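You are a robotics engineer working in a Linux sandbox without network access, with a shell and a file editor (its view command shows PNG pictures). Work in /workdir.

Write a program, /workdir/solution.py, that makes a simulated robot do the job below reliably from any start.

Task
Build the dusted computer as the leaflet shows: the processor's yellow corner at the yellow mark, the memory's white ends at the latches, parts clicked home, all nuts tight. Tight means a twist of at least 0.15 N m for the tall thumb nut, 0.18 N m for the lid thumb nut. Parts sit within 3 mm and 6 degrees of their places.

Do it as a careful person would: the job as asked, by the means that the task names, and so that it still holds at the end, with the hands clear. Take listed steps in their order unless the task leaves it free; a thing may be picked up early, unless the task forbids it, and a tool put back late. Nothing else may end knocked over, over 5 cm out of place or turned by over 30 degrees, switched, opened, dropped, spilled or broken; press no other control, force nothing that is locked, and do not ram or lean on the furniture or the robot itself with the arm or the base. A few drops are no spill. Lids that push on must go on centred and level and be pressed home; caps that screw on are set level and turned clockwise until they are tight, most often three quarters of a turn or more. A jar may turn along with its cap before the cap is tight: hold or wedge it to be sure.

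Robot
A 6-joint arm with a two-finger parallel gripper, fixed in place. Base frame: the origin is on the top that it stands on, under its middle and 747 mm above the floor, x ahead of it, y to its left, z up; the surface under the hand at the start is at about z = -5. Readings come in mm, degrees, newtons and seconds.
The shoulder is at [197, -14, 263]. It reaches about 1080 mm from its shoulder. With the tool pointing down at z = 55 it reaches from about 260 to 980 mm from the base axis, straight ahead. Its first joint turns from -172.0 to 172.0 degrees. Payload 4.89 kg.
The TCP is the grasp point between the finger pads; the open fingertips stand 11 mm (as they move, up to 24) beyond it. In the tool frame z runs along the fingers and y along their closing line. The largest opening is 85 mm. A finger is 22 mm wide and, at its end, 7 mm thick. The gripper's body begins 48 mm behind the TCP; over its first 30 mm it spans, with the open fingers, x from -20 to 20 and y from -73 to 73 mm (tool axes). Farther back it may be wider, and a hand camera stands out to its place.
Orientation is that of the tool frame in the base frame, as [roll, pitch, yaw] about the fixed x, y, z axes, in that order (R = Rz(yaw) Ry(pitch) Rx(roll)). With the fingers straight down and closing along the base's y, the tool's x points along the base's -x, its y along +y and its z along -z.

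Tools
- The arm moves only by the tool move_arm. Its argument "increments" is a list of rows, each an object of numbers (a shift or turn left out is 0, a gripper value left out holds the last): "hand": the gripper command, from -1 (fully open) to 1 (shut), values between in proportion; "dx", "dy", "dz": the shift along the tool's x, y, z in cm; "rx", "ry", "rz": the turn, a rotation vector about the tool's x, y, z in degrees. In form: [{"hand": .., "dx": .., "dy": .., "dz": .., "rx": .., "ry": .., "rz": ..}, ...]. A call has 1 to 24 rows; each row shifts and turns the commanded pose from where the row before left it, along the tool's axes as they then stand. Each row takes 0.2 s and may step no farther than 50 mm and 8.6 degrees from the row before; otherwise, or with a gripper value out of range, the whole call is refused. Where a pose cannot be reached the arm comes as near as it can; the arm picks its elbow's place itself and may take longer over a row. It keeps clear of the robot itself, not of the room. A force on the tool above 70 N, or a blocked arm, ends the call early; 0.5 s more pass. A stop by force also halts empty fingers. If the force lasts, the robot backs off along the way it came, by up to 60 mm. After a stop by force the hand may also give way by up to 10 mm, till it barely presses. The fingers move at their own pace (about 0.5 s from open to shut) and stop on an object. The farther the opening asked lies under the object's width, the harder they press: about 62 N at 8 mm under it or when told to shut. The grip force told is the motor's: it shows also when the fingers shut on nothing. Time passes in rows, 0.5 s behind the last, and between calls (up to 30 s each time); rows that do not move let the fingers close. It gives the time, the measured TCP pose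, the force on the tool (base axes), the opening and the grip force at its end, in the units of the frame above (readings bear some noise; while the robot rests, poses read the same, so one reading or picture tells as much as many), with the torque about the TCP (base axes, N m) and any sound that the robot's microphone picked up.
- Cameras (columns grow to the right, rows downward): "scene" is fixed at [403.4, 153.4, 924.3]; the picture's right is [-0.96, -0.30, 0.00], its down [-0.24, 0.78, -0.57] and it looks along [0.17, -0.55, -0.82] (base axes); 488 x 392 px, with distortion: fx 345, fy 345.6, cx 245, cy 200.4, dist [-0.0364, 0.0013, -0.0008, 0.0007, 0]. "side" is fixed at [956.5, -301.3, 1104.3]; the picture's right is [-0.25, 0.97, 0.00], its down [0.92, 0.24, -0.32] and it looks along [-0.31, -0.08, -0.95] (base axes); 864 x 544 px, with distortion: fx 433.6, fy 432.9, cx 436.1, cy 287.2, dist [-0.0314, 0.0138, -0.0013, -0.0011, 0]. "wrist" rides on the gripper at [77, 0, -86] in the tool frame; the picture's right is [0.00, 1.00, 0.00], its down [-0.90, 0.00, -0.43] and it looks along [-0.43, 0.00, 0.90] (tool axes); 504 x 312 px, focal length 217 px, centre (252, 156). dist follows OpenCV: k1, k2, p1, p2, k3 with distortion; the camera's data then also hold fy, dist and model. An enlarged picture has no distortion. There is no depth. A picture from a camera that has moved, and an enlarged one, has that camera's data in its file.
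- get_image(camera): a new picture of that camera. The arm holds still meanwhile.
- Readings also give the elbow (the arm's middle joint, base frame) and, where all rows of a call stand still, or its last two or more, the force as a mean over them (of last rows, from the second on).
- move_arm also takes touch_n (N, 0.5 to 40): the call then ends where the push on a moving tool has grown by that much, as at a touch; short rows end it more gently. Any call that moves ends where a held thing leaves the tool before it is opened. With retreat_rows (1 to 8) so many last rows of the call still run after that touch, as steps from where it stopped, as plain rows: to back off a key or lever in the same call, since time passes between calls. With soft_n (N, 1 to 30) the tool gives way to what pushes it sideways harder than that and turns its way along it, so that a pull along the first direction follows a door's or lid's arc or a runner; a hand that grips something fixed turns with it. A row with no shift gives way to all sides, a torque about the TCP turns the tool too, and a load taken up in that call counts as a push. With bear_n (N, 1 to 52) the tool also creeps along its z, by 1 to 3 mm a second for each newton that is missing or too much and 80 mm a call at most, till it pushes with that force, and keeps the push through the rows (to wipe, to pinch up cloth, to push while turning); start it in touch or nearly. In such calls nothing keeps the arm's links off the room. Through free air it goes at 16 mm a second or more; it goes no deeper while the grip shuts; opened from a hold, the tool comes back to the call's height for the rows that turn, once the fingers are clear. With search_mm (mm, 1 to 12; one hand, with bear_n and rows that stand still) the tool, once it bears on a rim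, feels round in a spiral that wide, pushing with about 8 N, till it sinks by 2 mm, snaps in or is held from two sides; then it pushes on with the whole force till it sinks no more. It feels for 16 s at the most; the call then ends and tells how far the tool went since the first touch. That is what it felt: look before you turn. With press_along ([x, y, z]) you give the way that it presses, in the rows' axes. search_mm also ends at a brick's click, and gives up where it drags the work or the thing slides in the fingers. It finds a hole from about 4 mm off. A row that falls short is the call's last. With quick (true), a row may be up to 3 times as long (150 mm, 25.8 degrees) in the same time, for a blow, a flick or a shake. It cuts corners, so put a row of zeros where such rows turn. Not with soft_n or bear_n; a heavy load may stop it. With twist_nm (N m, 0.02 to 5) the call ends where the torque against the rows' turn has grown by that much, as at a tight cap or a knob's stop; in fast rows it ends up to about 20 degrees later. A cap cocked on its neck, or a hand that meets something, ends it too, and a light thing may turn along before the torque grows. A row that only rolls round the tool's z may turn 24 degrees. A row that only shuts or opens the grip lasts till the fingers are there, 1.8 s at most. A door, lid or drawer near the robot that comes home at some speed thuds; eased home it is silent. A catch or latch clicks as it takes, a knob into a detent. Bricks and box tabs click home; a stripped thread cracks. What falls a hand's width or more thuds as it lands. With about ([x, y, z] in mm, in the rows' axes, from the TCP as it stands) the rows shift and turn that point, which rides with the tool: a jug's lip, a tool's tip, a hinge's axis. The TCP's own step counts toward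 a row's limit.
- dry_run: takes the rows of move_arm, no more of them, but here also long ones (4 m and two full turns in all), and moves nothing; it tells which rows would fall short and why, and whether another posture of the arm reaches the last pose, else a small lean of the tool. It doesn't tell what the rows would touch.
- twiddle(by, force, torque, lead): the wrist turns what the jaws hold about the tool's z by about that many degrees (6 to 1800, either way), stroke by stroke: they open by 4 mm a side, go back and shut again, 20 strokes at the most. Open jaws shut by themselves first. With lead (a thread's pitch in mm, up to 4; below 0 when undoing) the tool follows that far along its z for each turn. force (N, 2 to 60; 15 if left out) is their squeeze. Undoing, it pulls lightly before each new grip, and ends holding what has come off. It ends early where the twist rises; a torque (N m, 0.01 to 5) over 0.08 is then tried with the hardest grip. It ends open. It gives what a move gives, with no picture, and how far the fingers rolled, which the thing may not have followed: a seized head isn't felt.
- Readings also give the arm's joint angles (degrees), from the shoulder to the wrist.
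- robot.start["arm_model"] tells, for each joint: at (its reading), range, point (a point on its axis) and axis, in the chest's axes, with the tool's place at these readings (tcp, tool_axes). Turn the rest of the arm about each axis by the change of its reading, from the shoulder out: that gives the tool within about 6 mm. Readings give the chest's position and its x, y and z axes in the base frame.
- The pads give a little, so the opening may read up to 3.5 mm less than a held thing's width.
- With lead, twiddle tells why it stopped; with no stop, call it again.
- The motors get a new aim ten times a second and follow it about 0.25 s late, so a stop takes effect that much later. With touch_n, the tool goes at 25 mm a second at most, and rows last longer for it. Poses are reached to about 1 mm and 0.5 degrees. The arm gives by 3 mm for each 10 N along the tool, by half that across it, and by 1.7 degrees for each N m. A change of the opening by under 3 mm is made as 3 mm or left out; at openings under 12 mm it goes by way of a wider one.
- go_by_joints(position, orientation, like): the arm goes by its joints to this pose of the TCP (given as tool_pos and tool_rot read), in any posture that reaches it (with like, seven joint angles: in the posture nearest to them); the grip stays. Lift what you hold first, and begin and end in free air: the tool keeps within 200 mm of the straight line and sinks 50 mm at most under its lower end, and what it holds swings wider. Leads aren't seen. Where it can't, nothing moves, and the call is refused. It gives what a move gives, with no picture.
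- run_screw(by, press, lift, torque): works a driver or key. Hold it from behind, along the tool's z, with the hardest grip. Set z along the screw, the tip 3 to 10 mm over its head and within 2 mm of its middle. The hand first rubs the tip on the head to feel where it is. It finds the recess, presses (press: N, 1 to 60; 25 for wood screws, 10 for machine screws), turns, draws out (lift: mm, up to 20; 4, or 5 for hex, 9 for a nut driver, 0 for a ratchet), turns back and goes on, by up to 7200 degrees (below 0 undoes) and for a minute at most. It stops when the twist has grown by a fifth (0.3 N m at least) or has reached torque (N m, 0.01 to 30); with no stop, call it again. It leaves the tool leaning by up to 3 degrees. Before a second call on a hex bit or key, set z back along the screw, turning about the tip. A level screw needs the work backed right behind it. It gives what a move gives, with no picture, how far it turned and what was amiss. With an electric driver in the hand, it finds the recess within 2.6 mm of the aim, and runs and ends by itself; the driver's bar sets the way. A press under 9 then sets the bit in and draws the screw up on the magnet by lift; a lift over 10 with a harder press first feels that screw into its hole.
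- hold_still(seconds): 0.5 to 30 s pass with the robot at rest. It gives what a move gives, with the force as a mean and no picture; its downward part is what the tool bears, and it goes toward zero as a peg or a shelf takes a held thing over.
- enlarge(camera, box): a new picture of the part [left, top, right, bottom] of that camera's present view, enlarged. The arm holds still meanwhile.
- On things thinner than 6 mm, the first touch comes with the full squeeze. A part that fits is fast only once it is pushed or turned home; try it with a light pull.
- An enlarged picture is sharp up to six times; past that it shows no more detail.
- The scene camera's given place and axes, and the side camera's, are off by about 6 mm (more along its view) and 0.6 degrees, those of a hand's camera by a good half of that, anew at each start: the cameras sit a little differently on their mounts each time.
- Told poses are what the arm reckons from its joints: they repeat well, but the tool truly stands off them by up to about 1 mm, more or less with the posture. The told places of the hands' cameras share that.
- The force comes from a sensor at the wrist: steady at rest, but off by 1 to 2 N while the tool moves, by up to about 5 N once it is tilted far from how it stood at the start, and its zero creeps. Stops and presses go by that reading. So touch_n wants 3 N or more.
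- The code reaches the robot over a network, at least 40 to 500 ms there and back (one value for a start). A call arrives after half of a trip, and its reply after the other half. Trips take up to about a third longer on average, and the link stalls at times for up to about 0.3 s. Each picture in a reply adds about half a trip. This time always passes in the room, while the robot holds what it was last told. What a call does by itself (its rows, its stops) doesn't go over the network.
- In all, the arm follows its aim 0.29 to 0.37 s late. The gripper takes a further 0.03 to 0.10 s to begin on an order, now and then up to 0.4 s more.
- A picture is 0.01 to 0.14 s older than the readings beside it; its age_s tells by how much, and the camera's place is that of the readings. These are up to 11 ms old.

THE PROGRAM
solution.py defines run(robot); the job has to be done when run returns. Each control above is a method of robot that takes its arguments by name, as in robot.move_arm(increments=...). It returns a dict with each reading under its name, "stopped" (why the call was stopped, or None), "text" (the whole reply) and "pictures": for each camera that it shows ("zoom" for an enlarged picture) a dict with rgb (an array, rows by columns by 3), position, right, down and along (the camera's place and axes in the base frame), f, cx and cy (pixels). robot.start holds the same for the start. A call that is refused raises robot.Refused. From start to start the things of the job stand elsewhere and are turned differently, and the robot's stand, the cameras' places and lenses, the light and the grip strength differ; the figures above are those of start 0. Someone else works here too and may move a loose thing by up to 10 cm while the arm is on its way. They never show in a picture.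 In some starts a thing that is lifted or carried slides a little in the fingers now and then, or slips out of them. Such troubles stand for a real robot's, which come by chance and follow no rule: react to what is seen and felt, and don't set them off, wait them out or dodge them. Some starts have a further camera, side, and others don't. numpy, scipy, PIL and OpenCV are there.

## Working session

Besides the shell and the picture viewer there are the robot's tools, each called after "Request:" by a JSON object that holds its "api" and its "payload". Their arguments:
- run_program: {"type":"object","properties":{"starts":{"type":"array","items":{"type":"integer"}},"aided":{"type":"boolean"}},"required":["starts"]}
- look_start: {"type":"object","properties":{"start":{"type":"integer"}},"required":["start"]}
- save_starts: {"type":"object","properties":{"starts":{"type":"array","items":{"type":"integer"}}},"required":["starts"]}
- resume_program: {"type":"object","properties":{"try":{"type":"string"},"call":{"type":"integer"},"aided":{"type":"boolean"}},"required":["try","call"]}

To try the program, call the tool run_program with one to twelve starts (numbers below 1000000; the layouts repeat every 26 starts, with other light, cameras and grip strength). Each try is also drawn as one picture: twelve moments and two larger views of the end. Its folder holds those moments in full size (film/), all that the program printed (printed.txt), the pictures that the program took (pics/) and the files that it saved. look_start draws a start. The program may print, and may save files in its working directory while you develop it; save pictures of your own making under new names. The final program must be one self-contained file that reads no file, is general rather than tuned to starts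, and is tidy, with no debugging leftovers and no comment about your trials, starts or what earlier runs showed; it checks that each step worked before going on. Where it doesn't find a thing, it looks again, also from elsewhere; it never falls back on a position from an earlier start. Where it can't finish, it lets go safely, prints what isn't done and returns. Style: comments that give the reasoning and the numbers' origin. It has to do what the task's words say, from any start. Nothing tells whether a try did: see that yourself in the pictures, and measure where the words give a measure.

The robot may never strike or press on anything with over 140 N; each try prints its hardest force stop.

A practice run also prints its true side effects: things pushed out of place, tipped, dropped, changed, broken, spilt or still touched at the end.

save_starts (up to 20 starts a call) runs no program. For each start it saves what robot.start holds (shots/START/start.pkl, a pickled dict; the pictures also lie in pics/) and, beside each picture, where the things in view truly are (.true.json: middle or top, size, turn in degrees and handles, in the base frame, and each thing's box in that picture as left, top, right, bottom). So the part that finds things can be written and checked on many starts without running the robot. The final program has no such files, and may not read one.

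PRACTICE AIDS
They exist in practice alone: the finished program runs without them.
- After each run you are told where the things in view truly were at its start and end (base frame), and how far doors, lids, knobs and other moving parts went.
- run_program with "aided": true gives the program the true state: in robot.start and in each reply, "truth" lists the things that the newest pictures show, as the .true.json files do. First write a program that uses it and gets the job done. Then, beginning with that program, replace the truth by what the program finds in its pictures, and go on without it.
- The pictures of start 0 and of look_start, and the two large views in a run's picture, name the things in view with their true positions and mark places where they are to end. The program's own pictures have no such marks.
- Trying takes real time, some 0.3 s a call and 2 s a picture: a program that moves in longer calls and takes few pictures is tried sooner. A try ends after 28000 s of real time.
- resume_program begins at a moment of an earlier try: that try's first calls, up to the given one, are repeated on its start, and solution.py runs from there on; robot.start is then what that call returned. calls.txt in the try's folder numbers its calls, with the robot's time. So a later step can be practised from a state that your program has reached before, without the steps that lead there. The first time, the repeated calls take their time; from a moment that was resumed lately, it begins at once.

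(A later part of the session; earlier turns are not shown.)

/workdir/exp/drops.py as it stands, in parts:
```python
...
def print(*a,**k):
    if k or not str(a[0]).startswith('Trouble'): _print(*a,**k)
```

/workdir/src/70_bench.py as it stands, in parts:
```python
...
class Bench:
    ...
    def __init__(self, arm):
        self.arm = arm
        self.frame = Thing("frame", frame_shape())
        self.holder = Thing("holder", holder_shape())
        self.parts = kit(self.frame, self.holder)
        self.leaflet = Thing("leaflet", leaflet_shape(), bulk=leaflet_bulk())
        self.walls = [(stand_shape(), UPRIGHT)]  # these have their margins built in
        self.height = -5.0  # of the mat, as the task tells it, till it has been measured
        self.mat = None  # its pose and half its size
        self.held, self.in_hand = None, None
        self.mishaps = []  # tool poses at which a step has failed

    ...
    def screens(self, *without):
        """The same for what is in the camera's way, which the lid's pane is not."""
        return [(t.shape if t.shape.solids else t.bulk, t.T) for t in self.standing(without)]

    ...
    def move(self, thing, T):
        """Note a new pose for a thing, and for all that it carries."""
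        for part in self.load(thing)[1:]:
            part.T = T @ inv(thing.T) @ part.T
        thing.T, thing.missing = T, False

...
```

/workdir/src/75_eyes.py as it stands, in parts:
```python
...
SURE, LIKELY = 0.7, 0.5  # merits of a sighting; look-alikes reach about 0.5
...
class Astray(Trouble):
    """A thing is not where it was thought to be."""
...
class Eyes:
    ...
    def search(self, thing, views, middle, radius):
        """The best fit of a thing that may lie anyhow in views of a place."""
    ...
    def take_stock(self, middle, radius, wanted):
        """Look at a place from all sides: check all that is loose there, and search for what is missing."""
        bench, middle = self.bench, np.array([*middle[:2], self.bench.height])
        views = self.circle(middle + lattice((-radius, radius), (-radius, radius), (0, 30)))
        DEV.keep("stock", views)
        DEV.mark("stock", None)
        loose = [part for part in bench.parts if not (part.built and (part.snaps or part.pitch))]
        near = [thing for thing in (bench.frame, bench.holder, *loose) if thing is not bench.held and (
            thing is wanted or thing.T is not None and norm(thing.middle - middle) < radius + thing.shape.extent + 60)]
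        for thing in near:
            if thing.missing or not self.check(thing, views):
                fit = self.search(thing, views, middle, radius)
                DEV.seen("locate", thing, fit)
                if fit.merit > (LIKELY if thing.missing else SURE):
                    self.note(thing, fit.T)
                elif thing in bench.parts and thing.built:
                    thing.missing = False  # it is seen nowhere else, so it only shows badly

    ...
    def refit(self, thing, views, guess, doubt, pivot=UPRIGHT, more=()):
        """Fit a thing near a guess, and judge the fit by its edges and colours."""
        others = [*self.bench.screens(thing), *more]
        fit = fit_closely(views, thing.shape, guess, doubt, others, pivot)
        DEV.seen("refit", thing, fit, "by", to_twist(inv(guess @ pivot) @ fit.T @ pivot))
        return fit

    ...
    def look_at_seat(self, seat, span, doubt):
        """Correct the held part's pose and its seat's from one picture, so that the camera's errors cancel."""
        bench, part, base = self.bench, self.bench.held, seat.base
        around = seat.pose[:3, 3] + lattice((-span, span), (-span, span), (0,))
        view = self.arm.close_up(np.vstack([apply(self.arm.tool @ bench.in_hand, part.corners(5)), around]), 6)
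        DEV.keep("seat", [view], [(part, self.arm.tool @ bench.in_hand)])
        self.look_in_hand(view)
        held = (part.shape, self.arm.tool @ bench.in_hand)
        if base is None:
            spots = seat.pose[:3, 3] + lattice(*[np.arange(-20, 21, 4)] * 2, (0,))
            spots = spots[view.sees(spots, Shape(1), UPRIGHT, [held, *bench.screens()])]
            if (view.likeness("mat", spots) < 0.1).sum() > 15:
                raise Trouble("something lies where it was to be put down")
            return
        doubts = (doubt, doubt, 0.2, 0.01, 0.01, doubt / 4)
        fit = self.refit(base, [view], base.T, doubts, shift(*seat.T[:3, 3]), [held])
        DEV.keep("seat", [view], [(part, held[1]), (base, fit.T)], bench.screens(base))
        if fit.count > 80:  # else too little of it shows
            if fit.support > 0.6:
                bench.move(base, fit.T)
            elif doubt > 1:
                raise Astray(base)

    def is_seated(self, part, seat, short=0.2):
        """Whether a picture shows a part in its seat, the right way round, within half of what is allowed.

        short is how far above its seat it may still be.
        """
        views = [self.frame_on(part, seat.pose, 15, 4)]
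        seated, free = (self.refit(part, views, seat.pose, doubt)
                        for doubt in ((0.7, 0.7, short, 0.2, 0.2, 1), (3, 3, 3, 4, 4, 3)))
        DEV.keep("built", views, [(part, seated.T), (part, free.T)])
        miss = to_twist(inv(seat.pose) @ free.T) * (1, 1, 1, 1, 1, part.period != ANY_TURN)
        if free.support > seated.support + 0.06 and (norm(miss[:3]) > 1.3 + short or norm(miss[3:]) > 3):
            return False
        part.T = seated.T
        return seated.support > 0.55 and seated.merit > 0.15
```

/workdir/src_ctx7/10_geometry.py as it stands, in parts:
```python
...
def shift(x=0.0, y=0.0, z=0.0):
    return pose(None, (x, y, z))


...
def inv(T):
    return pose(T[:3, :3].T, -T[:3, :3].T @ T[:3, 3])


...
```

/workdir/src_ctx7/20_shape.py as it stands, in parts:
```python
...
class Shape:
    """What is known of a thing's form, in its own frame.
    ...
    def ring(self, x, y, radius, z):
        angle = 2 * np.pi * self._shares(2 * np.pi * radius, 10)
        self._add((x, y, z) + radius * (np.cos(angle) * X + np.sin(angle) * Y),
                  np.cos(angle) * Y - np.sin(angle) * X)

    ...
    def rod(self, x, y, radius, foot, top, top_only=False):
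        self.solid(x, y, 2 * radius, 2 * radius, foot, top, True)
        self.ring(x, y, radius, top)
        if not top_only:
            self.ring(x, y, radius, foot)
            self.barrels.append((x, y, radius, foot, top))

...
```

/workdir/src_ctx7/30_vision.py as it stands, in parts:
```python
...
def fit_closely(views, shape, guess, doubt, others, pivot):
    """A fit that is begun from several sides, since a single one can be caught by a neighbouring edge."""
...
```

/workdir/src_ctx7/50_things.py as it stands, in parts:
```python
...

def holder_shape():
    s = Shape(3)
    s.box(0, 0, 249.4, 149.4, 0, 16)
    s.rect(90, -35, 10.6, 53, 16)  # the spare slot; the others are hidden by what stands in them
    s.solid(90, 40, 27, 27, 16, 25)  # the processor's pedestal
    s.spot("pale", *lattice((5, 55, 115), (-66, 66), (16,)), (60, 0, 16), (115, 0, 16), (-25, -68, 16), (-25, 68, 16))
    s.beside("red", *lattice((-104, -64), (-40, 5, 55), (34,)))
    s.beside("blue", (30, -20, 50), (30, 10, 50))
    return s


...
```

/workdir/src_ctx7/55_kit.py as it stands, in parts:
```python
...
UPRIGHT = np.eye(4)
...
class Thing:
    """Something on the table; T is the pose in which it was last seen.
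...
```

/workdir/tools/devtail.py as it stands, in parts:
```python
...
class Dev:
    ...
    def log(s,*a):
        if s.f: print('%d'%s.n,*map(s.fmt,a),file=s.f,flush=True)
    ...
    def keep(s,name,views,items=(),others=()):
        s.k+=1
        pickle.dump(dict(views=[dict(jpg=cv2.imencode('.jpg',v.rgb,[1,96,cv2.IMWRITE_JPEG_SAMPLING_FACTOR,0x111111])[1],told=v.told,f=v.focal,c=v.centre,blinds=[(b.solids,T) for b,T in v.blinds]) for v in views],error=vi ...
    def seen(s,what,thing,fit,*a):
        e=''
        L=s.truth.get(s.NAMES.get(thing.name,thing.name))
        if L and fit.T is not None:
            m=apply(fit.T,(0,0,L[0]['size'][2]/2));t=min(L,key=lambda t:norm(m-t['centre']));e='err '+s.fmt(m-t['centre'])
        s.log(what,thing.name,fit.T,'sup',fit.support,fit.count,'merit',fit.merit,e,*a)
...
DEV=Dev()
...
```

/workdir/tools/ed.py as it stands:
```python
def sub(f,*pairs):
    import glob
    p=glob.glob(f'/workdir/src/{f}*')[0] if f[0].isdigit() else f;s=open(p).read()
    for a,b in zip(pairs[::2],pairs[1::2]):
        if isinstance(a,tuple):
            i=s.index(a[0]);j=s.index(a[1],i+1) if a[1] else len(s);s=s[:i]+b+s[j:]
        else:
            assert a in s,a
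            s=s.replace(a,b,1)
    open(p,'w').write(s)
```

```bash
cd /workdir && python3 - <<'E'
exec(open('/workdir/tools/ed.py').read())
sub('50','def holder_shape():','''def stud_shape():
    """What stands out of the lid of one of the frame's studs."""
    s = Shape(0.4)
    s.rod(0, 0, 3.05, 0, 8.3)
    s.ring(0, 0, 2, 10.2)
    return s


def holder_shape():''')
sub('75',("        doubts = (doubt, doubt, 0.2, 0.01, 0.01, doubt / 4)","    def is_seated"),
'''        if bench.lid.built:  # its tinted pane dims the frame's edges, but the studs stand out
            fit = fit_closely([view], stud_shape(), seat.pose, (2 * doubt, 2 * doubt, 0.2, *[0.01] * 3), [held], UPRIGHT)
            fit.T = fit.T @ inv(seat.T)
            DEV.seen("stud", base, fit, "by", (fit.T - base.T)[:3, 3])
        else:
            doubts = (doubt, doubt, 0.2, 0.01, 0.01, doubt / 4)
            fit = self.refit(base, [view], base.T, doubts, shift(*seat.T[:3, 3]), [held])
        DEV.keep("seat", [view], [(part, held[1]), (base, fit.T)], bench.screens(base))
        if fit.count > 100:  # else too little of it shows
            if fit.support > (0.4 if part is bench.lid else 0.6):
                bench.move(base, fit.T)
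            elif doubt > 1:
                raise Astray(base)

''',
"                if fit.merit > (LIKELY if thing.missing else SURE):",
"""                # The frame has no look-alike, and shows only dimly through the lid.
                if fit.merit > (LIKELY if thing.missing else SURE) * (0.4 if thing is bench.frame else 1):""")
sub('70','        self.leaflet = Thing(','        self.lid = next(part for part in self.parts if part.name == "lid")\n        self.leaflet = Thing(')
E
python3 tools/tl.py 032_start117 | cut -c1-200 | head -40;python3 tools/tl.py 032_start114 | cut -c1-200 | head -50
```

```text
032_start117 
processor@102: w
heat sink@146: w w
tall nut@213: w w w w
fan@461: w
memory stick@515: w w slip#484 L(.71 e1) w L(.83 e2) w astray#553 L(.82 e1) w astray#586 L(.80 e1) w astray#615 L(heat s .25 e117) L(.81 e1) w L(frame .50 e1) L(heat s .20 e94) L(.79 e1) w astray#694 
032_start114 
processor@232: w
heat sink@336: w
tall nut@383: w w w w slip#298 L(.87 e1) w w
fan@798: w
memory stick@858: w slip#651 L(.64 e0) w astray#681 L(.64 e1) w astray#709 L(.66 e1) w astray#737 L(.69 e1) w astray#765 L(.59 e0) w astray#793 L(.64 e0) w astray#821 L(.62 e1) w astray#849 L(.47 e12)
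network card@1744: w astray#1226 L(.63 e1) L(drive .36 e40) w astray#1257 L(.28 e30) L(drive .42 e10) L(.63 e1) L(drive .29 e6) w astray#1317 L(.17 e9) L(drive .39 e13) L(.64 e1) L(drive .32 e30) w as
```

```bash
cd /workdir && cat tools/case.py; awk '$1>=470 && $1<=590' runs/032_start117/log.txt | grep -v "round\|check" | cut -c1-190 | head -70; python3 tools/case.py 032_117:553:6
```

```text
"case.py run:call:partindex ... : crops of the stock views about a part"
exec(open('/workdir/tools/st.py').read())
ims=[]
for c in sys.argv[1:]:
    r,n,k=c.split(':');r=r.replace('_','_start');b=bench_at(r,int(n));p=b.parts[int(k)]
    base=b.carrier(p);print(c,p.name,'rank',p.rank(p.T),'on',base and base.name,fmt(inv(base.T)@p.T if base else shift(z=-b.height)@p.T))
    f=[f for f in sorted(glob.glob(f'/workdir/runs/{r}/*stock*')) if int(f.split('/v')[-1][:4])<=int(n)][-1]
    V=kept(f)[0];v=max(V,key=lambda v:v.sees(p.shape.points,Shape(1),p.T).mean()**2*v.scale(p.middle)*abs(unit(v.camera[:3,3]-p.middle)[2]))
    im=overlay(v,[(p.shape,p.T)],b.screens(p),sc=2,pad=130).copy();cv2.putText(im,c,(4,24),0,.8,(0,255,255),2);ims.append(im)
sheet(ims,min(4,len(ims)),470,400)
470 refit fan <859.7 13.2 -9.0|-0.0 0.0 82.6> sup 0.85 859 merit 0.85 err [-0.31 0.23 -1.03] by [0.09 -0.01 -0.02 -0.01 0.00 -0.02]
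471   . move_ 3 t579 <136.9 -167.2 46.5|179.7 0.1 79.4> F [-0.60 0.40 -0.30] w 62.50 0.10
472   . move_ 3 t581 <136.9 -167.3 46.4|179.7 0.1 79.6> F [-0.10 1.00 -0.90] w 62.50 0.10
473   . move_ 3 t582 <137.0 -167.3 46.2|179.9 -0.3 79.3> F [-0.20 0.40 -0.50] w 62.50 0.00
474   . move_ 3 t583 <137.0 -167.4 45.9|179.9 -0.2 79.5> F [-0.10 0.70 -0.50] w 62.50 0.00
475   . move_ 6 touch_n=5 t585 <136.8 -167.7 24.3|179.9 -0.3 79.5> F [-0.30 0.40 0.10] w 62.50 0.10
477   . move_ 1 t587 <136.6 -167.8 24.6|-179.8 0.0 79.5> F [0.20 1.20 2.50] w 50.00 65.50
478   . move_ 5 touch_n=8 t589 <136.6 -167.3 24.6|0.1 0.2 -10.5> F [-0.20 1.00 -1.00] w 50.00 65.30
479   . move_ 11 t592 <-40.4 17.8 94.4|-0.2 -0.1 -0.2> F [-0.30 0.80 -0.70] w 50.00 65.20
486 refit fan <684.4 -172.9 86.1|-0.2 -0.1 93.2> sup 0.76 407 merit 0.67 err [0.38 1.08 0.06] by [-0.31 0.57 -0.01 -0.00 -0.02 -0.48]
486 refit fan <684.4 -172.9 86.1|-0.7 -0.1 93.4> sup 0.82 407 merit 0.72 err [0.36 1.12 0.11] by [-0.27 0.60 -0.07 0.00 -0.57 -0.63]
486 refit fan <684.5 -172.8 86.1|-0.6 -0.1 93.5> sup 0.82 406 merit 0.72 err [0.44 1.17 0.10] by [-0.36 0.65 -0.06 0.00 -0.47 -0.80]
486 in hand 0
486 refit heat sink <682.3 -173.4 17.0|0.1 0.1 -88.0> sup 0.82 202 merit 0.82 err [-0.75 0.61 -0.03] by [-0.10 -1.48 0.06 0.00 0.00 -0.81]
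487   . move_ 7 touch_n=4 t598 <-40.8 19.2 59.6|-0.2 -0.1 -0.7> F [-0.30 0.60 -0.50] w 50.00 65.10
494 refit fan <682.8 -173.9 50.8|-0.1 -0.1 92.6> sup 0.83 406 merit 0.81 err [-0.23 1.09 -0.24] by [0.03 0.04 -0.03 0.00 -0.01 -0.39]
494 refit fan <682.6 -173.9 51.1|-0.3 -0.1 92.7> sup 0.82 407 merit 0.79 err [-0.39 1.10 0.14] by [0.19 0.06 -0.42 -0.00 -0.19 -0.47]
494 refit fan <682.7 -173.9 51.1|-0.3 -0.1 92.7> sup 0.82 407 merit 0.79 err [-0.39 1.10 0.14] by [0.19 0.06 -0.41 -0.00 -0.20 -0.47]
494 in hand 0
494 refit heat sink <682.5 -173.3 17.0|0.1 0.1 -88.1> sup 0.86 103 merit 0.00 err [-0.55 0.70 -0.03] by [-0.08 0.20 0.01 0.00 0.00 -0.04]
495   . move_ 3 t601 <-40.6 19.2 57.6|-0.2 -0.1 -1.4> F [-0.00 1.00 -0.40] w 50.00 65.30
496   . move_ 3 t603 <-39.7 19.7 57.4|-0.2 -0.1 -0.9> F [-0.50 0.60 -0.80] w 50.00 65.70
497   . move_ 3 t604 <-40.1 19.6 57.9|-0.2 -0.1 -0.9> F [-0.40 0.80 -0.80] w 50.00 65.60
498   . move_ 13 touch_n=3.50 t607 <-40.3 19.4 51.0|-0.2 -0.1 -1.4> F [0.20 0.40 0.30] w 50.00 65.50 stopped in row 11: the force on the tool changed by as much as was asked; the commanded p
498 height 0 1.15
499   . move_ 5 bear_n=15 t608 <-40.5 18.6 50.6|-0.2 0.0 -1.4> F [2.40 4.90 14.10] w 50.00 65.50
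500   . move_ 5 bear_n=25 t610 <-40.4 18.6 50.5|-0.5 0.0 -1.3> F [2.80 5.00 24.00] w 50.00 64.90
501   . move_ 3 t611 <-40.4 18.8 50.6|-0.2 0.1 -1.3> F [0.50 0.20 11.30] w 50.00 65.70
502   . move_ 2 t613 <-40.2 19.5 50.5|-0.2 0.1 -1.3> F [-0.30 -0.90 4.10] w 50.00 65.00
503   . move_ 1 t614 <-40.7 19.6 75.2|-179.9 0.1 87.9> F [0.10 0.60 -0.30] w 62.50 0.10
504   . move_ 7 touch_n=5 t617 <-40.1 21.2 123.1|-179.9 0.1 87.9> F [-0.30 0.60 -0.60] w 62.50 0.00
505   . move_ 1 t618 <-40.1 21.2 123.0|-179.9 0.1 87.9> F [-0.40 0.70 -0.90] w 85.10 0.10
506   . move_ 1 t619 <-40.3 18.5 138.2|179.6 0.0 88.9> F [0.10 0.60 -0.90] w 85.10 0.10
507   . move_ 1 t620 <-40.2 19.0 138.3|179.6 -0.1 88.9> F [-0.20 0.60 -1.10] w 0.00 37.30
508   . move_ 18 touch_n=4 t625 <-40.3 18.4 89.1|179.6 0.0 88.9> F [0.10 0.20 0.80] w 0.00 37.20 stopped in row 18: the force on the tool changed by as much as was asked; the commanded pose 
509   . move_ 5 bear_n=25 t627 <-40.5 17.9 88.7|179.8 0.2 88.9> F [2.70 3.60 24.30] w 0.00 55.70
510   . move_ 5 bear_n=40 t628 <-40.4 18.3 87.8|179.8 0.2 88.9> F [5.10 9.10 40.80] w 0.00 56.30 heard: snap
511   . move_ 4 t630 <-40.3 18.5 88.0|-180.0 0.6 88.9> F [-1.20 -3.60 12.20] w 0.00 55.90
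512   . move_ 2 t631 <-40.3 18.4 88.0|179.9 0.4 88.9> F [-0.40 -1.40 6.00] w 0.00 55.20
513   . move_ 1 t632 <-40.0 19.2 88.0|179.9 0.3 88.9> F [-0.70 -1.20 2.30] w 0.00 37.10
514   . move_ 7 touch_n=5 t635 <-39.2 20.0 135.9|179.8 0.2 88.9> F [0.00 0.60 -0.80] w 0.00 36.90
515   . move_ 1 t636 <-39.2 20.0 135.9|179.8 0.2 88.9> F [0.00 0.50 -0.90] w 85.10 0.10
515 ===== memory stick real 671
515 way 5.10 <-0.0 0.0 44.7|180.0 0.0 90.0> <18.0 12.0 18.0|0.0 0.0 0.0>
516   . move_ 13 t640 <-49.9 141.5 119.6|-180.0 0.1 179.6> F [-0.10 0.70 -0.50] w 85.10 0.00
517 refit holder <458.6 -195.3 -8.2|-0.0 0.0 -177.6> sup 1.00 328 merit 0.90 err [-0.43 -1.26 0.28] by [-1.19 1.49 -0.45 -0.00 0.01 -0.06]
520 refit memory stick <562.3 -190.7 -5.2|-0.0 1.4 -177.5> sup 0.95 95 merit 0.95 err [-1.09 0.27 -0.22] by [0.15 -0.19 -0.00 -0.00 1.39 0.05]
521   . move_ 1 t643 <-50.0 141.5 119.2|-180.0 -0.0 179.5> F [-0.20 0.50 -0.70] w 13.70 0.10
522   . move_ 5 touch_n=6 t645 <-51.8 140.7 70.9|179.9 0.1 179.5> F [-0.30 0.40 -0.00] w 13.70 0.00
525 refit memory stick <562.0 -190.8 -5.2|-0.0 1.0 -177.5> sup 0.96 189 merit 0.96 err [-1.26 0.22 -0.20] by [0.30 0.03 0.02 -0.00 -0.40 0.03]
526   . move_ 3 t647 <-51.8 140.7 70.8|-180.0 0.1 179.5> F [-0.40 0.90 0.10] w 13.70 0.10
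527   . move_ 3 t649 <-51.7 140.7 70.7|179.9 0.1 179.5> F [0.30 0.40 -0.40] w 13.70 0.00
528   . move_ 6 touch_n=5 t651 <-51.7 140.5 48.5|179.9 0.1 179.5> F [0.00 0.40 -0.40] w 13.70 0.00
530   . move_ 1 t652 <-51.7 140.1 48.7|-179.7 -0.4 179.2> F [-0.30 -2.10 -0.30] w 7.00 65.00
531   . move_ 5 touch_n=8 t654 <-51.1 140.7 28.1|0.0 0.1 89.5> F [-0.20 0.50 -1.20] w 6.70 65.00
532   . move_ 17 t658 <17.9 11.3 69.1|0.2 0.1 0.2> F [0.00 0.40 -0.60] w 6.70 65.50
539 refit memory stick <686.8 -114.9 60.3|0.1 0.1 93.1> sup 0.70 77 merit 0.65 err [-0.16 0.10 0.28] by [0.50 -0.05 0.00 0.00 -0.00 0.10]
539 refit memory stick <686.8 -114.9 59.7|0.2 0.1 93.1> sup 0.79 78 merit 0.75 err [-0.10 0.09 -0.27] by [0.42 -0.05 0.55 0.00 0.04 0.12]
539 refit memory stick <686.4 -114.9 61.0|1.5 0.1 93.2> sup 0.81 72 merit 0.74 err [-0.13 0.16 1.02] by [0.27 0.01 -0.76 0.00 1.32 -0.06]
539 in hand 0
539 refit frame <699.3 -132.1 -8.3|0.0 -0.0 92.6> sup 0.93 796 merit 0.87 err [0.35 0.94 -0.27] by [0.21 0.13 0.54 -0.00 0.01 -0.43]
540   . move_ 7 touch_n=4 t663 <18.5 11.9 33.9|0.3 0.1 0.0> F [0.10 -0.10 -0.20] w 6.70 65.10
544 refit memory stick <686.7 -114.1 25.6|0.3 0.1 92.9> sup 0.80 69 merit 0.75 err [-0.25 -0.04 0.63] by [-0.02 0.42 0.00 -0.00 -0.00 -0.26]
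544 refit memory stick <686.8 -114.0 24.8|0.1 0.1 92.9> sup 1.00 68 merit 0.95 err [-0.15 0.06 -0.16] by [-0.11 0.51 0.79 0.00 -0.18 -0.31]
544 refit memory stick <686.8 -114.0 24.8|0.1 0.1 92.9> sup 1.00 68 merit 0.95 err [-0.14 0.06 -0.18] by [-0.12 0.51 0.81 0.00 -0.20 -0.31]
544 in hand 0
544 refit frame <699.4 -132.3 -8.3|0.0 -0.0 92.6> sup 0.93 304 merit 0.72 err [0.42 0.70 -0.27] by [-0.25 -0.05 0.00 -0.00 0.00 0.02]
545   . move_ 3 t666 <18.2 12.5 31.8|0.3 0.1 0.0> F [0.20 0.50 -0.50] w 6.70 65.20
546   . move_ 3 t667 <18.1 11.8 32.6|-0.2 -0.1 0.0> F [0.00 0.70 -1.10] w 6.70 65.60
547   . move_ 19 touch_n=3.50 t670 <18.3 12.0 26.0|-0.2 -0.1 -0.1> F [0.20 1.00 0.10] w 6.70 65.20 stopped in row 8: the force on the tool changed by as much as was asked; the commanded pose
032_117:553:6 memory stick rank 0 on holder <-64.0 -0.0 3.0|-0.0 0.0 -0.0>Traceback (most recent call last):
  File "/workdir/tools/case.py", line 7, in <module>
    f=[f for f in sorted(glob.glob(f'/workdir/runs/{r}/*stock*')) if int(f.split('/v')[-1][:4])<=int(n)][-1]
      ~~~~~~~~~~~~~~~~~~~~~~~~~~~~~~~~~~~~~~~~~~~~~~~~~~~~~~~~~~~~~~~~~~~~~~~~~~~~~~~~~~~~~~~~~~~~~~~~~~^^^^
IndexError: list index out of range
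```

```bash
cd /workdir && sed -n 478,590p runs/032_start117/log.txt | grep -v "round\|check\|move_ 3 t" | cut -c1-175
```

```text
570   . move_ 6 touch_n=5 t699 <-51.3 180.5 47.6|179.9 -0.0 180.0> F [0.00 0.70 0.20] w 14.10 0.10
572   . move_ 1 t700 <-51.3 180.2 47.5|-180.0 -0.0 179.8> F [-0.10 -0.80 -0.20] w 6.70 65.30
573   . move_ 5 touch_n=8 t702 <-51.6 180.6 28.1|0.0 -0.1 90.0> F [0.10 0.90 -0.50] w 6.70 65.00
574   . move_ 18 t706 <45.0 12.2 69.1|-0.0 0.0 0.1> F [0.20 0.40 -0.10] w 0.00 49.40 heard: thud stopped in row 18: the held thing left the tool; the commanded pose is now the
574 TROUBLE memory stick it slipped out of the fingers
574 ===== memory stick real 735
575   . move_ 1 t708 <45.0 12.2 113.5|-180.0 0.1 90.1> F [0.10 0.60 0.20] w 84.70 0.10
576   . move_ 17 t712 <100.0 61.4 176.2|-180.0 -25.2 -140.6> F [0.20 0.20 -0.40] w 84.70 0.00
582   . move_ 7 t715 <27.4 16.5 190.7|179.8 5.0 179.2> F [0.20 0.90 -0.30] w 84.70 0.20
588   . move_ 12 t719 <109.2 -93.9 141.5|179.9 -44.9 119.5> F [-1.70 0.30 0.50] w 84.70 0.10
594   . move_ 9 t722 <48.5 13.9 192.2|-179.9 0.1 79.4> F [-0.10 0.30 -0.60] w 84.70 0.10
600   . move_ 12 t726 <-67.9 10.1 151.4|-180.0 -40.0 -0.8> F [0.30 0.60 -0.70] w 84.70 0.10
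606   . move_ 7 t729 <45.2 9.1 192.4|180.0 -0.1 -20.6> F [0.20 0.10 0.10] w 84.70 0.10
612   . move_ 7 t732 <37.1 23.8 191.9|179.9 -5.0 -70.5> F [0.20 -0.30 -0.10] w 84.70 0.20
617 ===== stock real 753
617 locate memory stick <693.1 -79.5 13.1|179.6 73.0 -87.3> sup 0.76 1005 merit 0.71 err [-0.75 0.74 0.17]
617 pulls [[158 0.00 90.00] [171 0.00 120.00] [174 0.00 60.00] [200 -0.00 -180.00] [204 -0.00 -150.00] [206 -0.00 -90.00]]
617 way out <673.3 -63.4 35.4|180.0 0.0 92.6> [-89.91 -4.11 0.07]
618   . move_ 9 t765 <69.6 23.1 113.5|179.9 -0.3 0.2> F [0.10 0.20 -0.00] w 84.70 0.00
621 refit memory stick <693.4 -79.1 13.1|179.5 72.7 -87.5> sup 0.98 90 merit 0.83 err [-0.45 1.14 0.01] by [0.40 -0.32 -0.04 0.08 0.34 -0.12]
622   . move_ 1 t767 <69.5 23.0 113.7|179.9 -0.3 0.1> F [-0.10 0.40 -0.10] w 0.00 51.80
623   . move_ 6 touch_n=6 t770 <70.1 22.6 57.3|-179.8 0.4 0.1> F [0.20 0.60 -0.20] w 0.00 51.70
624   . move_ 11 touch_n=4 t773 <70.0 22.4 46.7|-179.8 0.4 0.1> F [0.20 0.80 1.30] w 0.00 53.20 stopped in row 8: the force on the tool changed by as much as was asked; the co
625   . move_ 3 bear_n=15 t774 <70.8 33.0 46.1|179.4 0.6 0.2> F [3.50 -6.50 15.70] w 0.00 55.90
626   . move_ 3 bear_n=15 t775 <70.8 48.2 46.2|179.6 0.5 0.2> F [2.90 -5.00 14.20] w 0.00 56.30
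627   . move_ 3 bear_n=15 t777 <71.0 63.5 46.3|179.5 0.5 0.2> F [4.00 -5.20 14.30] w 0.00 55.90
628   . move_ 3 bear_n=15 t778 <70.5 81.5 43.6|179.9 0.5 0.1> F [1.20 -2.70 8.90] w 0.00 56.00
629   . move_ 3 bear_n=15 t779 <70.5 92.1 43.8|179.0 0.6 -0.0> F [1.30 -9.60 13.40] w 0.00 51.70
630   . move_ 3 bear_n=15 t781 <70.8 107.3 43.4|178.9 0.6 -0.0> F [1.90 -10.10 14.30] w 0.00 52.00
631   . move_ 2 t782 <70.7 109.1 43.4|179.7 0.7 0.2> F [0.40 -4.00 6.00] w 0.00 51.10
632   . move_ 1 t783 <70.9 109.5 43.5|179.9 0.7 0.1> F [-0.80 -1.20 2.00] w 0.00 51.50
633   . move_ 7 touch_n=5 t785 <70.8 110.5 92.5|-179.9 0.6 0.1> F [-0.20 0.40 -0.40] w 0.00 52.00
634   . move_ 1 t787 <70.8 110.5 92.4|-179.9 0.6 0.1> F [-0.30 0.30 -0.40] w 85.10 0.00
634 ===== memory stick real 904
635   . move_ 24 t792 <111.3 132.0 165.1|-165.2 -12.2 166.0> F [0.20 0.50 -0.80] w 85.10 0.10
636   . move_ 7 t795 <124.0 138.9 175.9|-179.8 -24.7 -139.8> F [0.40 0.20 -0.90] w 85.10 0.00
642   . move_ 7 t798 <52.4 92.5 190.7|179.7 5.3 -179.7> F [0.60 0.50 -0.50] w 85.10 0.00
648   . move_ 12 t801 <136.5 -16.8 141.5|-179.7 -45.0 120.3> F [-1.70 0.20 -0.10] w 85.10 0.10
654   . move_ 8 t804 <73.9 89.8 192.0|179.8 0.1 80.6> F [-0.20 0.30 -0.90] w 85.10 0.10
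660   . move_ 12 t808 <-41.5 84.5 151.6|179.9 -40.2 0.7> F [0.30 0.40 -1.20] w 85.10 0.10
666   . move_ 7 t811 <71.0 84.9 192.0|179.9 0.1 -19.8> F [-0.20 0.50 -0.70] w 85.10 0.10
672   . move_ 7 t814 <62.7 100.1 191.2|-179.9 -5.3 -69.5> F [0.60 0.20 -0.60] w 85.10 0.30
677 ===== stock real 922
677 locate memory stick <657.4 -80.2 9.9|-174.5 83.8 -81.9> sup 0.90 1007 merit 0.83 err [-0.32 1.66 0.11]
677 way 142.29 <-21.2 59.1 17.0|-90.0 0.0 -145.0> <407.9 -67.0 58.4|90.0 0.0 -150.0>
678   . move_ 13 t845 <73.4 99.7 156.8|169.3 -54.8 -81.4> F [2.20 0.10 -1.60] w 85.10 0.10
681 refit memory stick <657.7 -81.3 9.9|-176.4 84.0 -83.6> sup 0.72 148 merit 0.60 err [-0.16 0.61 0.18] by [-1.05 -0.10 -0.04 0.19 -0.16 0.23]
682   . move_ 1 t847 <73.2 99.6 156.7|169.4 -54.9 -81.4> F [2.00 0.00 -1.20] w 45.10 0.30
683   . move_ 10 touch_n=6 t852 <72.0 98.7 58.5|169.4 -54.8 -80.9> F [2.00 0.20 -0.90] w 45.10 0.00
686 refit memory stick <657.5 -81.0 9.8|-177.1 84.1 -84.6> sup 0.70 268 merit 0.58 err [-0.26 0.94 0.07] by [0.34 0.09 -0.07 0.11 -0.03 -0.34]
688   . move_ 6 touch_n=5 t857 <72.4 98.3 36.7|169.9 -55.0 -82.0> F [2.20 0.20 -1.00] w 45.10 0.00
690   . move_ 1 t858 <74.4 99.2 38.6|170.0 -54.7 -81.7> F [8.30 2.50 2.80] w 26.30 65.30
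691   . move_ 1 t860 <74.5 99.3 38.6|170.1 -54.7 -81.7> F [2.00 0.00 -1.00] w 45.10 0.00
691 TROUBLE memory stick the memory stick was not where it should be
691 ===== memory stick real 979
692   . move_ 14 touch_n=12 t865 <72.3 98.6 146.0|170.1 -54.7 -81.7> F [2.20 -0.40 -1.50] w 45.10 0.10
693   . move_ 1 t866 <72.3 98.6 146.0|170.1 -54.7 -81.7> F [2.50 -0.10 -1.30] w 85.10 0.20
694   . move_ 24 t872 <90.6 76.1 158.8|177.7 35.4 70.7> F [1.40 0.90 -1.10] w 85.10 0.10
695   . move_ 20 t876 <123.5 90.7 175.3|-180.0 -25.1 -138.7> F [0.70 -0.30 -0.60] w 85.10 0.10
701   . move_ 7 t879 <53.1 42.0 191.1|-179.9 5.1 -178.9> F [0.20 0.80 -1.10] w 85.10 0.10
707   . move_ 11 t883 <117.6 -33.0 168.8|-179.9 -29.9 121.2> F [-1.20 0.50 -0.00] w 85.10 0.00
713   . move_ 7 t886 <73.7 40.9 192.7|179.9 -0.1 81.3> F [-0.40 0.40 -1.00] w 85.10 0.00
719   . move_ 12 t890 <-42.0 33.6 151.8|-180.0 -40.0 1.2> F [0.60 0.70 -1.20] w 85.10 0.10
725   . move_ 7 t893 <70.4 35.8 192.0|180.0 0.2 -18.9> F [-0.40 0.30 -1.10] w 85.10 0.10
731   . move_ 7 t895 <62.8 51.1 191.8|180.0 -5.0 -68.6> F [0.70 0.50 -0.50] w 85.10 0.10
736 ===== stock real 1003
736 locate memory stick <657.9 -82.3 9.3|179.3 83.9 -87.8> sup 0.90 1029 merit 0.82 err [0.08 0.59 -0.49]
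736 way 120.44 <-22.1 58.0 17.0|90.0 0.0 40.0> <350.9 -357.6 58.4|90.0 0.0 30.0>
737   . move_ 23 t918 <70.7 97.1 158.0|-170.2 49.6 97.8> F [1.80 0.00 -1.70] w 85.10 0.10
740 refit memory stick <657.3 -83.0 9.3|-179.0 84.0 -86.4> sup 0.97 143 merit 0.83 err [-0.46 -0.13 -0.51] by [-0.68 0.56 -0.09 -0.15 -0.10 -0.34]
741   . move_ 1 t920 <70.6 97.0 157.9|-170.4 49.7 97.6> F [1.70 0.20 -1.20] w 45.10 0.00
742   . move_ 10 touch_n=6 t925 <70.5 98.0 59.9|-170.4 49.7 97.6> F [2.40 0.40 -0.90] w 45.10 0.00
745 refit memory stick <657.9 -83.0 9.2|179.1 84.0 -88.3> sup 0.77 217 merit 0.60 err [0.09 -0.12 -0.58] by [0.00 -0.53 -0.07 0.20 -0.07 0.01]
749   . move_ 6 touch_n=5 t931 <70.2 96.8 37.6|-171.0 49.6 96.7> F [1.80 0.40 -1.30] w 45.10 0.10
751   . move_ 1 t934 <72.4 97.6 39.5|-171.2 49.5 96.9> F [10.70 4.40 4.10] w 26.30 65.00
752   . move_ 1 t935 <72.4 97.6 39.5|-171.2 49.5 96.8> F [1.70 0.60 -1.50] w 45.10 0.00
752 TROUBLE memory stick the memory stick was not where it should be
752 ===== memory stick real 1043
753   . move_ 14 touch_n=12 t940 <70.7 96.5 147.6|-170.5 49.6 97.4> F [2.10 0.20 -1.40] w 45.10 0.10
754   . move_ 1 t941 <70.6 96.5 147.5|-170.5 49.6 97.4> F [1.80 0.70 -1.30] w 85.10 0.00
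755   . move_ 22 t946 <121.3 89.1 176.2|179.7 -25.0 -138.7> F [1.40 0.20 0.10] w 85.10 0.00
```

```bash
cd /workdir && sed -n 648,712p runs/032_start114/log.txt | grep -v "round\|check\|move_ [0-9]* t[0-9]* .* w 8[45]" | cut -c1-175; echo ...; sed -n 845,870p runs/032_start114/log.txt | grep -v "round\|move_ [0-9]* t[0-9]* .* w 8[45]" | cut -c1-175; grep -n "way\|TROUBLE\|locate holder" runs/032_start114/log.txt | awk -F: '$1>849' | cut -c1-150 | head -40; python3 tools/case.py 032_114:900:5 032_114:1500:5 032_114:2200:7 2>&1 | tail -3
```

```text
872   . move_ 3 t928 <-5.3 -196.7 47.9|179.9 -0.1 -171.1> F [-0.50 0.90 -0.20] w 14.30 0.10
874   . move_ 1 t929 <-5.3 -196.4 48.1|-179.8 -0.4 -171.6> F [-0.20 0.90 0.60] w 6.80 56.30
875   . move_ 5 touch_n=8 t931 <-4.5 -197.6 28.5|-0.2 -0.3 -81.6> F [-0.70 0.80 -0.20] w 0.00 45.80 stopped in row 5: the held thing left the tool; the commanded pose is now t
875 TROUBLE memory stick it slipped out of the fingers
875 ===== memory stick real 911
876   . move_ 3 touch_n=12 t932 <-4.7 -197.4 93.3|-179.7 -0.5 -171.6> F [-0.50 1.00 -0.60] w 0.00 45.80
920 ===== stock real 932
920 locate memory stick <574.2 -66.5 1.8|-0.2 -13.6 -177.4> sup 0.85 670 merit 0.64 err [0.20 -0.33 0.31]
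920 way 3.92 <0.0 -0.0 44.7|180.0 0.0 -90.0> <18.0 12.0 18.0|0.0 0.0 0.0>
922 refit holder <472.1 -69.4 -0.9|0.0 0.0 -177.5> sup 0.99 336 merit 0.93 err [1.12 -0.42 0.58] by [-0.28 0.03 -0.15 0.01 0.01 -0.05]
925 refit memory stick <576.0 -64.5 2.1|0.0 0.6 -177.5> sup 0.56 87 merit 0.16 err [-2.20 1.53 1.09] by [0.02 -0.40 -0.01 0.00 0.63 -0.06]
925 TROUBLE memory stick the memory stick was not where it should be
925 ===== memory stick real 1005
968 ===== stock real 1024
968 locate memory stick <574.6 -66.4 1.6|-0.1 -12.8 -177.5> sup 0.83 672 merit 0.64 err [0.41 -0.29 0.13]
968 way 3.92 <0.0 -0.0 44.7|180.0 0.0 -90.0> <18.0 12.0 18.0|0.0 0.0 0.0>
970 refit holder <472.2 -69.2 -0.8|0.0 0.0 -177.5> sup 0.99 335 merit 0.95 err [1.15 -0.17 0.68] by [-0.04 -0.25 0.10 0.01 0.00 0.01]
973 refit memory stick <576.0 -64.8 2.2|0.0 0.9 -177.5> sup 0.60 87 merit 0.12 err [-2.22 1.25 1.20] by [0.02 0.16 -0.00 0.00 0.84 -0.02]
973 TROUBLE memory stick the memory stick was not where it should be
973 ===== memory stick real 1104
...
1208 way 3.92 <0.0 -0.0 44.7|180.0 0.0 -90.0> <18.0 12.0 18.0|0.0 0.0 0.0>
1210 refit holder <471.9 -69.4 -0.9|0.1 0.0 -177.5> sup 0.99 334 merit 0.88 err [0.92 -0.40 0.65] by [0.49 -0.12 0.28 0.01 0.00 -0.00]
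1213 refit memory stick <575.8 -64.6 2.2|0.1 0.9 -177.9> sup 0.52 87 merit 0.15 err [-2.47 1.40 1.20] by [0.02 -0.24 -0.00 0.00 0.83 -0.42]
1213 TROUBLE memory stick the memory stick was not where it should be
1213 ===== memory stick real 1762
1256 ===== stock real 1781
1256 check frame <770.8 -90.8 -0.5|0.1 -0.1 -96.3> sup 0.85 6469 merit 0.00 err [0.68 0.27 0.48]
1256 check holder <472.1 -70.0 -1.3|0.1 0.1 -177.5> sup 0.96 2179 merit 0.00 err [1.07 -1.01 0.16]
1256 check heat sink <794.0 -53.1 25.1|-0.2 0.1 -97.2> sup 0.76 1060 merit 0.00 err [1.05 -0.19 0.14]
1256 locate memory stick <596.9 -65.5 6.6|0.2 25.8 -177.4> sup 0.59 1088 merit 0.47 err [11.55 0.21 3.89]
1256 check memory stick <538.7 -66.9 1.7|-0.1 6.4 -177.5> sup 0.89 692 merit 0.00 err [1.80 -1.04 -0.40]
1256 check network card <441.9 -71.6 1.8|-3.2 0.6 92.9> sup 0.89 710 merit 0.00 err [0.46 -1.45 -0.24]
899:1299 TROUBLE memory stick the hand cannot get at it
917:1342 way 27.22 <-0.0 0.0 44.7|180.0 0.0 90.0> <18.0 12.0 18.0|0.0 0.0 0.0>
928:1356 TROUBLE memory stick the fingers met something beside it
947:1400 way 48.93 <0.0 -0.0 44.7|180.0 0.0 -90.0> <18.0 12.0 18.0|0.0 0.0 0.0>
992:1448 way 75.99 <0.0 -0.0 44.7|180.0 0.0 -90.0> <44.0 12.0 18.0|0.0 0.0 0.0>
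995:1450 TROUBLE memory stick the holder was not where it should be
1007:1491 locate holder <524.5 -105.8 3.1|0.5 1.9 -163.0> sup 0.92 2310 merit 0.90 err [1.04 0.16 0.54]
1031:1491 way 75.58 <0.0 -0.0 44.7|180.0 0.0 -90.0> <44.0 12.0 18.0|0.0 0.0 0.0>
1038:1501 TROUBLE memory stick the memory stick was not where it should be
1068:1544 way 55.64 <0.0 -56.7 41.7|180.0 30.0 -90.0> <-64.0 0.0 3.0|0.0 0.0 0.0>
1086:1568 TROUBLE memory stick the holder was not where it should be
1098:1605 locate holder <524.7 -105.9 3.1|0.6 1.9 -163.0> sup 0.90 1952 merit 0.89 err [0.27 -0.88 0.58]
1119:1613 TROUBLE memory stick the holder was not where it should be
1131:1650 locate holder <524.8 -106.2 2.8|0.1 1.9 -163.0> sup 0.94 1979 merit 0.93 err [0.41 -1.30 0.28]
1154:1660 TROUBLE memory stick the memory stick was not where it should be
1184:1703 way 75.58 <0.0 -0.0 44.7|180.0 0.0 -90.0> <44.0 12.0 18.0|0.0 0.0 0.0>
1222:1744 way 6.94 <0.0 0.0 56.7|180.0 0.0 0.0> <-60.0 -70.0 18.0|0.0 0.0 0.0>
1226:1749 TROUBLE network card the network card was not where it should be
1253:1790 way 6.93 <0.0 0.0 56.7|180.0 0.0 0.0> <-60.0 -70.0 18.0|0.0 0.0 0.0>
1257:1795 TROUBLE network card the network card was not where it should be
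1313:1879 way 6.93 <0.0 0.0 56.7|180.0 0.0 0.0> <-60.0 -70.0 18.0|0.0 0.0 0.0>
1317:1884 TROUBLE network card the network card was not where it should be
1373:1968 way 6.93 <0.0 0.0 56.7|180.0 0.0 0.0> <-60.0 -70.0 18.0|0.0 0.0 0.0>
1377:1973 TROUBLE network card the network card was not where it should be
1404:2014 way 6.93 <0.0 0.0 56.7|180.0 0.0 0.0> <-60.0 -70.0 18.0|0.0 0.0 0.0>
1408:2019 TROUBLE network card the network card was not where it should be
1435:2060 way 6.93 <0.0 0.0 56.7|180.0 0.0 0.0> <-60.0 -70.0 18.0|0.0 0.0 0.0>
1439:2065 TROUBLE network card the network card was not where it should be
1466:2106 way 6.94 <0.0 0.0 56.7|180.0 0.0 0.0> <-60.0 -70.0 18.0|0.0 0.0 0.0>
1470:2111 TROUBLE network card the network card was not where it should be
1497:2152 way 6.93 <0.0 0.0 56.7|180.0 0.0 0.0> <-60.0 -70.0 18.0|0.0 0.0 0.0>
1501:2157 TROUBLE network card the network card was not where it should be
1551:2241 way 6.93 <0.0 0.0 56.7|180.0 0.0 0.0> <-60.0 -70.0 18.0|0.0 0.0 0.0>
1555:2246 TROUBLE network card the network card was not where it should be
1576:2287 way 6.94 <0.0 0.0 56.7|180.0 0.0 0.0> <-60.0 -70.0 18.0|0.0 0.0 0.0>
1580:2292 TROUBLE network card the network card was not where it should be
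1601:2333 way 6.94 <0.0 0.0 56.7|180.0 0.0 0.0> <-60.0 -70.0 18.0|0.0 0.0 0.0>
1605:2338 TROUBLE network card the network card was not where it should be
1626:2379 way 6.94 <0.0 0.0 56.7|180.0 0.0 0.0> <-60.0 -70.0 18.0|0.0 0.0 0.0>
1630:2384 TROUBLE network card the network card was not where it should be
032_114:900:5 memory stick rank 0 on holder <-103.3 0.8 28.1|-0.1 -0.2 -0.5>
032_114:1500:5 memory stick rank 0 on frame <18.0 12.0 18.0|0.0 0.0 0.0>
032_114:2200:7 network card rank 0 on holder <30.0 0.0 3.0|0.0 0.0 -90.0>
```

```bash
cd /workdir && sed -n 880,975p runs/032_start114/log.txt | grep -v "round\|check\|move_ [0-9]* t[0-9]* .* w 8[45]" | cut -c1-195 | head -48
```

```text
1299 ===== stock real 1912
1299 locate memory stick <572.4 -66.4 2.5|0.2 -17.1 -177.5> sup 0.90 681 merit 0.68 err [-0.65 -0.14 0.71]
1299 pulls []
1299 TROUBLE memory stick the hand cannot get at it
1299 ===== memory stick real 1972
1342 ===== stock real 1998
1342 way 27.22 <-0.0 0.0 44.7|180.0 0.0 90.0> <18.0 12.0 18.0|0.0 0.0 0.0>
1345 refit holder <472.2 -70.0 -1.4|0.1 0.0 -177.5> sup 0.89 431 merit 0.89 err [1.23 -0.96 0.05] by [-0.29 0.56 -0.59 -0.00 0.01 -0.04]
1348 refit memory stick <572.2 -66.3 2.1|-0.2 -17.0 -177.5> sup 0.87 95 merit 0.87 err [-0.86 -0.13 0.32] by [0.52 -0.77 0.03 -0.39 0.01 0.06]
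1349   . move_ 1 t1541 <-5.1 -187.3 116.3|162.6 -0.1 9.0> F [-1.20 0.90 0.80] w 14.30 0.00
1350   . move_ 5 touch_n=6 t1544 <-5.1 -187.3 69.1|162.8 0.2 9.0> F [-1.80 0.40 1.00] w 14.30 0.10
1353 refit memory stick <572.2 -66.2 2.1|-0.3 -17.0 -177.5> sup 0.90 168 merit 0.90 err [-0.85 -0.07 0.33] by [-0.03 -0.07 0.01 -0.04 0.05 -0.02]
1354   . move_ 3 t1546 <-6.0 -187.1 69.2|162.8 0.2 8.4> F [-1.70 0.70 0.80] w 14.30 0.10
1355   . move_ 3 t1547 <-5.2 -187.6 68.9|162.9 0.2 8.9> F [-1.70 0.40 0.70] w 14.30 0.00
1356   . move_ 6 touch_n=5 t1549 <-5.2 -187.3 60.7|162.9 0.2 8.9> F [-1.30 1.00 0.70] w 14.30 0.20 stopped in row 4: the force on the tool changed by as much as was asked; the commanded pose now 
1356 TROUBLE memory stick the fingers met something beside it
1356 ===== memory stick real 2014
1357   . move_ 5 touch_n=12 t1551 <-5.5 -187.3 100.1|162.9 0.2 8.9> F [-1.00 0.10 0.40] w 14.30 0.10
1400 ===== stock real 2031
1400 way 48.93 <0.0 -0.0 44.7|180.0 0.0 -90.0> <18.0 12.0 18.0|0.0 0.0 0.0>
1402 refit holder <472.0 -69.4 -1.0|0.1 0.0 -177.4> sup 0.99 432 merit 0.99 err [1.03 -0.39 0.49] by [0.17 -0.57 0.44 0.00 0.00 0.09]
1405 refit memory stick <572.0 -66.3 2.5|-0.2 -17.0 -177.5> sup 0.93 90 merit 0.93 err [-1.02 -0.10 0.77] by [0.00 0.77 0.01 0.03 0.01 -0.07]
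1406   . move_ 1 t1585 <-4.9 -188.0 116.0|-162.9 -0.3 -171.3> F [-1.40 0.30 0.90] w 14.10 0.10
1407   . move_ 5 touch_n=6 t1587 <-5.5 -187.5 69.1|-162.9 -0.3 -171.3> F [-1.40 0.30 1.50] w 14.10 0.20
1410 refit memory stick <572.0 -66.2 2.5|-0.2 -16.9 -177.5> sup 0.91 170 merit 0.91 err [-1.01 -0.08 0.78] by [-0.02 -0.02 0.01 0.00 0.04 0.01]
1411   . move_ 6 touch_n=5 t1590 <-5.2 -187.0 46.5|-162.9 -0.3 -171.3> F [-1.60 0.30 1.10] w 14.10 0.20
1412   . move_ 3 t1592 <-5.7 -187.8 46.6|-162.9 -0.3 -171.3> F [-2.00 0.50 0.50] w 14.10 0.00
1414   . move_ 1 t1593 <-5.7 -187.7 46.7|-163.2 -0.2 -171.3> F [-1.30 1.10 1.10] w 7.30 56.10
1415   . move_ 5 touch_n=8 t1595 <-3.7 -200.8 28.5|-0.9 -16.7 -81.4> F [-2.30 -0.40 -4.20] w 7.30 56.50
1416   . move_ 13 t1598 <16.9 11.8 69.1|-0.2 -0.1 0.3> F [-1.10 0.30 0.20] w 6.80 56.60
1423 refit memory stick <780.7 -110.0 68.8|-0.1 -0.2 -95.8> sup 0.85 60 merit 0.85 err [0.75 0.03 0.79] by [0.05 0.00 -0.00 0.00 0.00 -0.22]
1423 refit memory stick <780.7 -110.0 68.4|-0.4 -0.2 -95.8> sup 0.93 59 merit 0.93 err [0.79 0.05 0.40] by [-0.04 0.02 0.38 0.00 0.31 -0.24]
1423 refit memory stick <780.7 -110.0 68.4|-0.4 -0.2 -95.8> sup 0.93 59 merit 0.93 err [0.78 0.05 0.42] by [-0.03 0.02 0.36 0.00 0.32 -0.24]
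1423 in hand 0
1423 refit frame <770.6 -91.4 -0.8|0.1 -0.1 -96.2> sup 0.96 904 merit 0.87 err [0.54 -0.32 0.15] by [-0.36 -0.44 0.02 0.00 -0.02 0.11]
1424   . move_ 8 touch_n=4 t1604 <17.8 12.2 34.0|-0.2 -0.1 0.3> F [-0.30 0.90 0.20] w 6.80 56.70
1428 refit memory stick <780.4 -110.4 33.7|-0.1 -0.2 -96.0> sup 0.85 60 merit 0.85 err [0.39 -0.36 0.70] by [-0.02 0.11 -0.00 0.00 0.00 0.06]
1428 refit memory stick <780.3 -110.5 36.2|0.5 -0.2 -96.0> sup 0.97 59 merit 0.88 err [0.14 -0.45 3.25] by [0.30 -0.01 -2.54 0.00 -0.55 0.12]
1428 refit memory stick <780.3 -110.5 36.2|0.5 -0.2 -96.0> sup 0.97 59 merit 0.88 err [0.14 -0.45 3.25] by [0.29 -0.01 -2.54 0.00 -0.58 0.12]
1428 in hand 0
1428 refit frame <770.5 -91.3 -0.8|0.1 -0.1 -96.3> sup 0.93 350 merit 0.60 err [0.44 -0.17 0.18] by [-0.12 -0.13 0.03 0.00 -0.00 -0.06]
1429   . move_ 3 t1606 <18.5 11.4 31.4|-0.2 -0.1 -0.2> F [-0.40 0.80 0.50] w 6.80 56.50
1430   . move_ 3 t1608 <17.7 12.0 31.7|-0.2 -0.1 -0.2> F [-0.80 0.80 -0.20] w 6.80 56.70
1431   . move_ 3 t1609 <18.3 11.8 32.6|0.5 -0.0 0.3> F [-0.50 0.20 0.20] w 6.80 56.20
1432   . move_ 3 t1610 <17.3 11.9 32.2|0.1 0.3 -0.1> F [-0.80 0.90 -0.70] w 6.80 56.00
1433   . move_ 3 t1612 <17.6 11.7 32.1|-0.2 -0.1 -0.1> F [-0.50 0.20 0.20] w 6.80 56.40
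1434   . move_ 3 t1613 <18.3 11.2 31.7|-0.1 -0.1 -0.1> F [-0.80 0.50 0.00] w 6.80 56.50
```

```bash
cd /workdir && python3 - <<'E'
import re,glob,collections
import numpy as np
W=collections.defaultdict(list)
for f in glob.glob('runs/03[012]*/log.txt')+glob.glob('runs/02[789]*/log.txt'):
    cur='';hist=[]
    for l in open(f):
        if '=====' in l and 'stock' not in l: cur=' '.join(l.split()[2:-2])
        m=re.search(r'F \[(.*?)\] w (\S+) (\S+)',l)
        if m:
            F=np.array(m[1].split(),float)
            if 'move_ 5 touch_n=8' in l and float(m[3])>20 and hist[-1][1]>20 and 'stopped' not in l:
                b=[h for h in hist[-5:] if h[1]<5]
                if b: W[cur].append(round(b[-1][0][2]-F[2],1))
            hist.append((F,float(m[3])))
for k,v in W.items(): print(k,len(v),np.percentile(v,[0,50,90]).round(1),sorted(map(float,v))[-4:])
E
```

```text
processor 39 [0.1 1.  1.4] [1.5, 1.5, 2.3, 19.4]
heat sink 29 [0.7 1.6 2. ] [2.0, 2.1, 2.2, 2.2]
tall nut 93 [0.5 1.3 1.9] [2.1, 2.2, 2.2, 2.3]
fan 22 [0.1 0.8 1.1] [1.1, 1.1, 1.2, 1.7]
memory stick 44 [0.3 0.8 1.5] [1.7, 2.0, 2.1, 4.7]
network card 26 [0.2 1.  1.6] [1.6, 1.6, 1.7, 1.8]
power module 52 [0.  1.  1.6] [1.6, 1.6, 1.8, 1.9]
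drive 25 [-0.2  1.1  1.7] [1.6, 1.7, 1.8, 2.3]
lid 20 [2.5 3.5 3.9] [3.9, 3.9, 4.0, 4.0]
lid nut 40 [-0.3  0.8  1.1] [1.1, 1.1, 1.1, 1.2]
```

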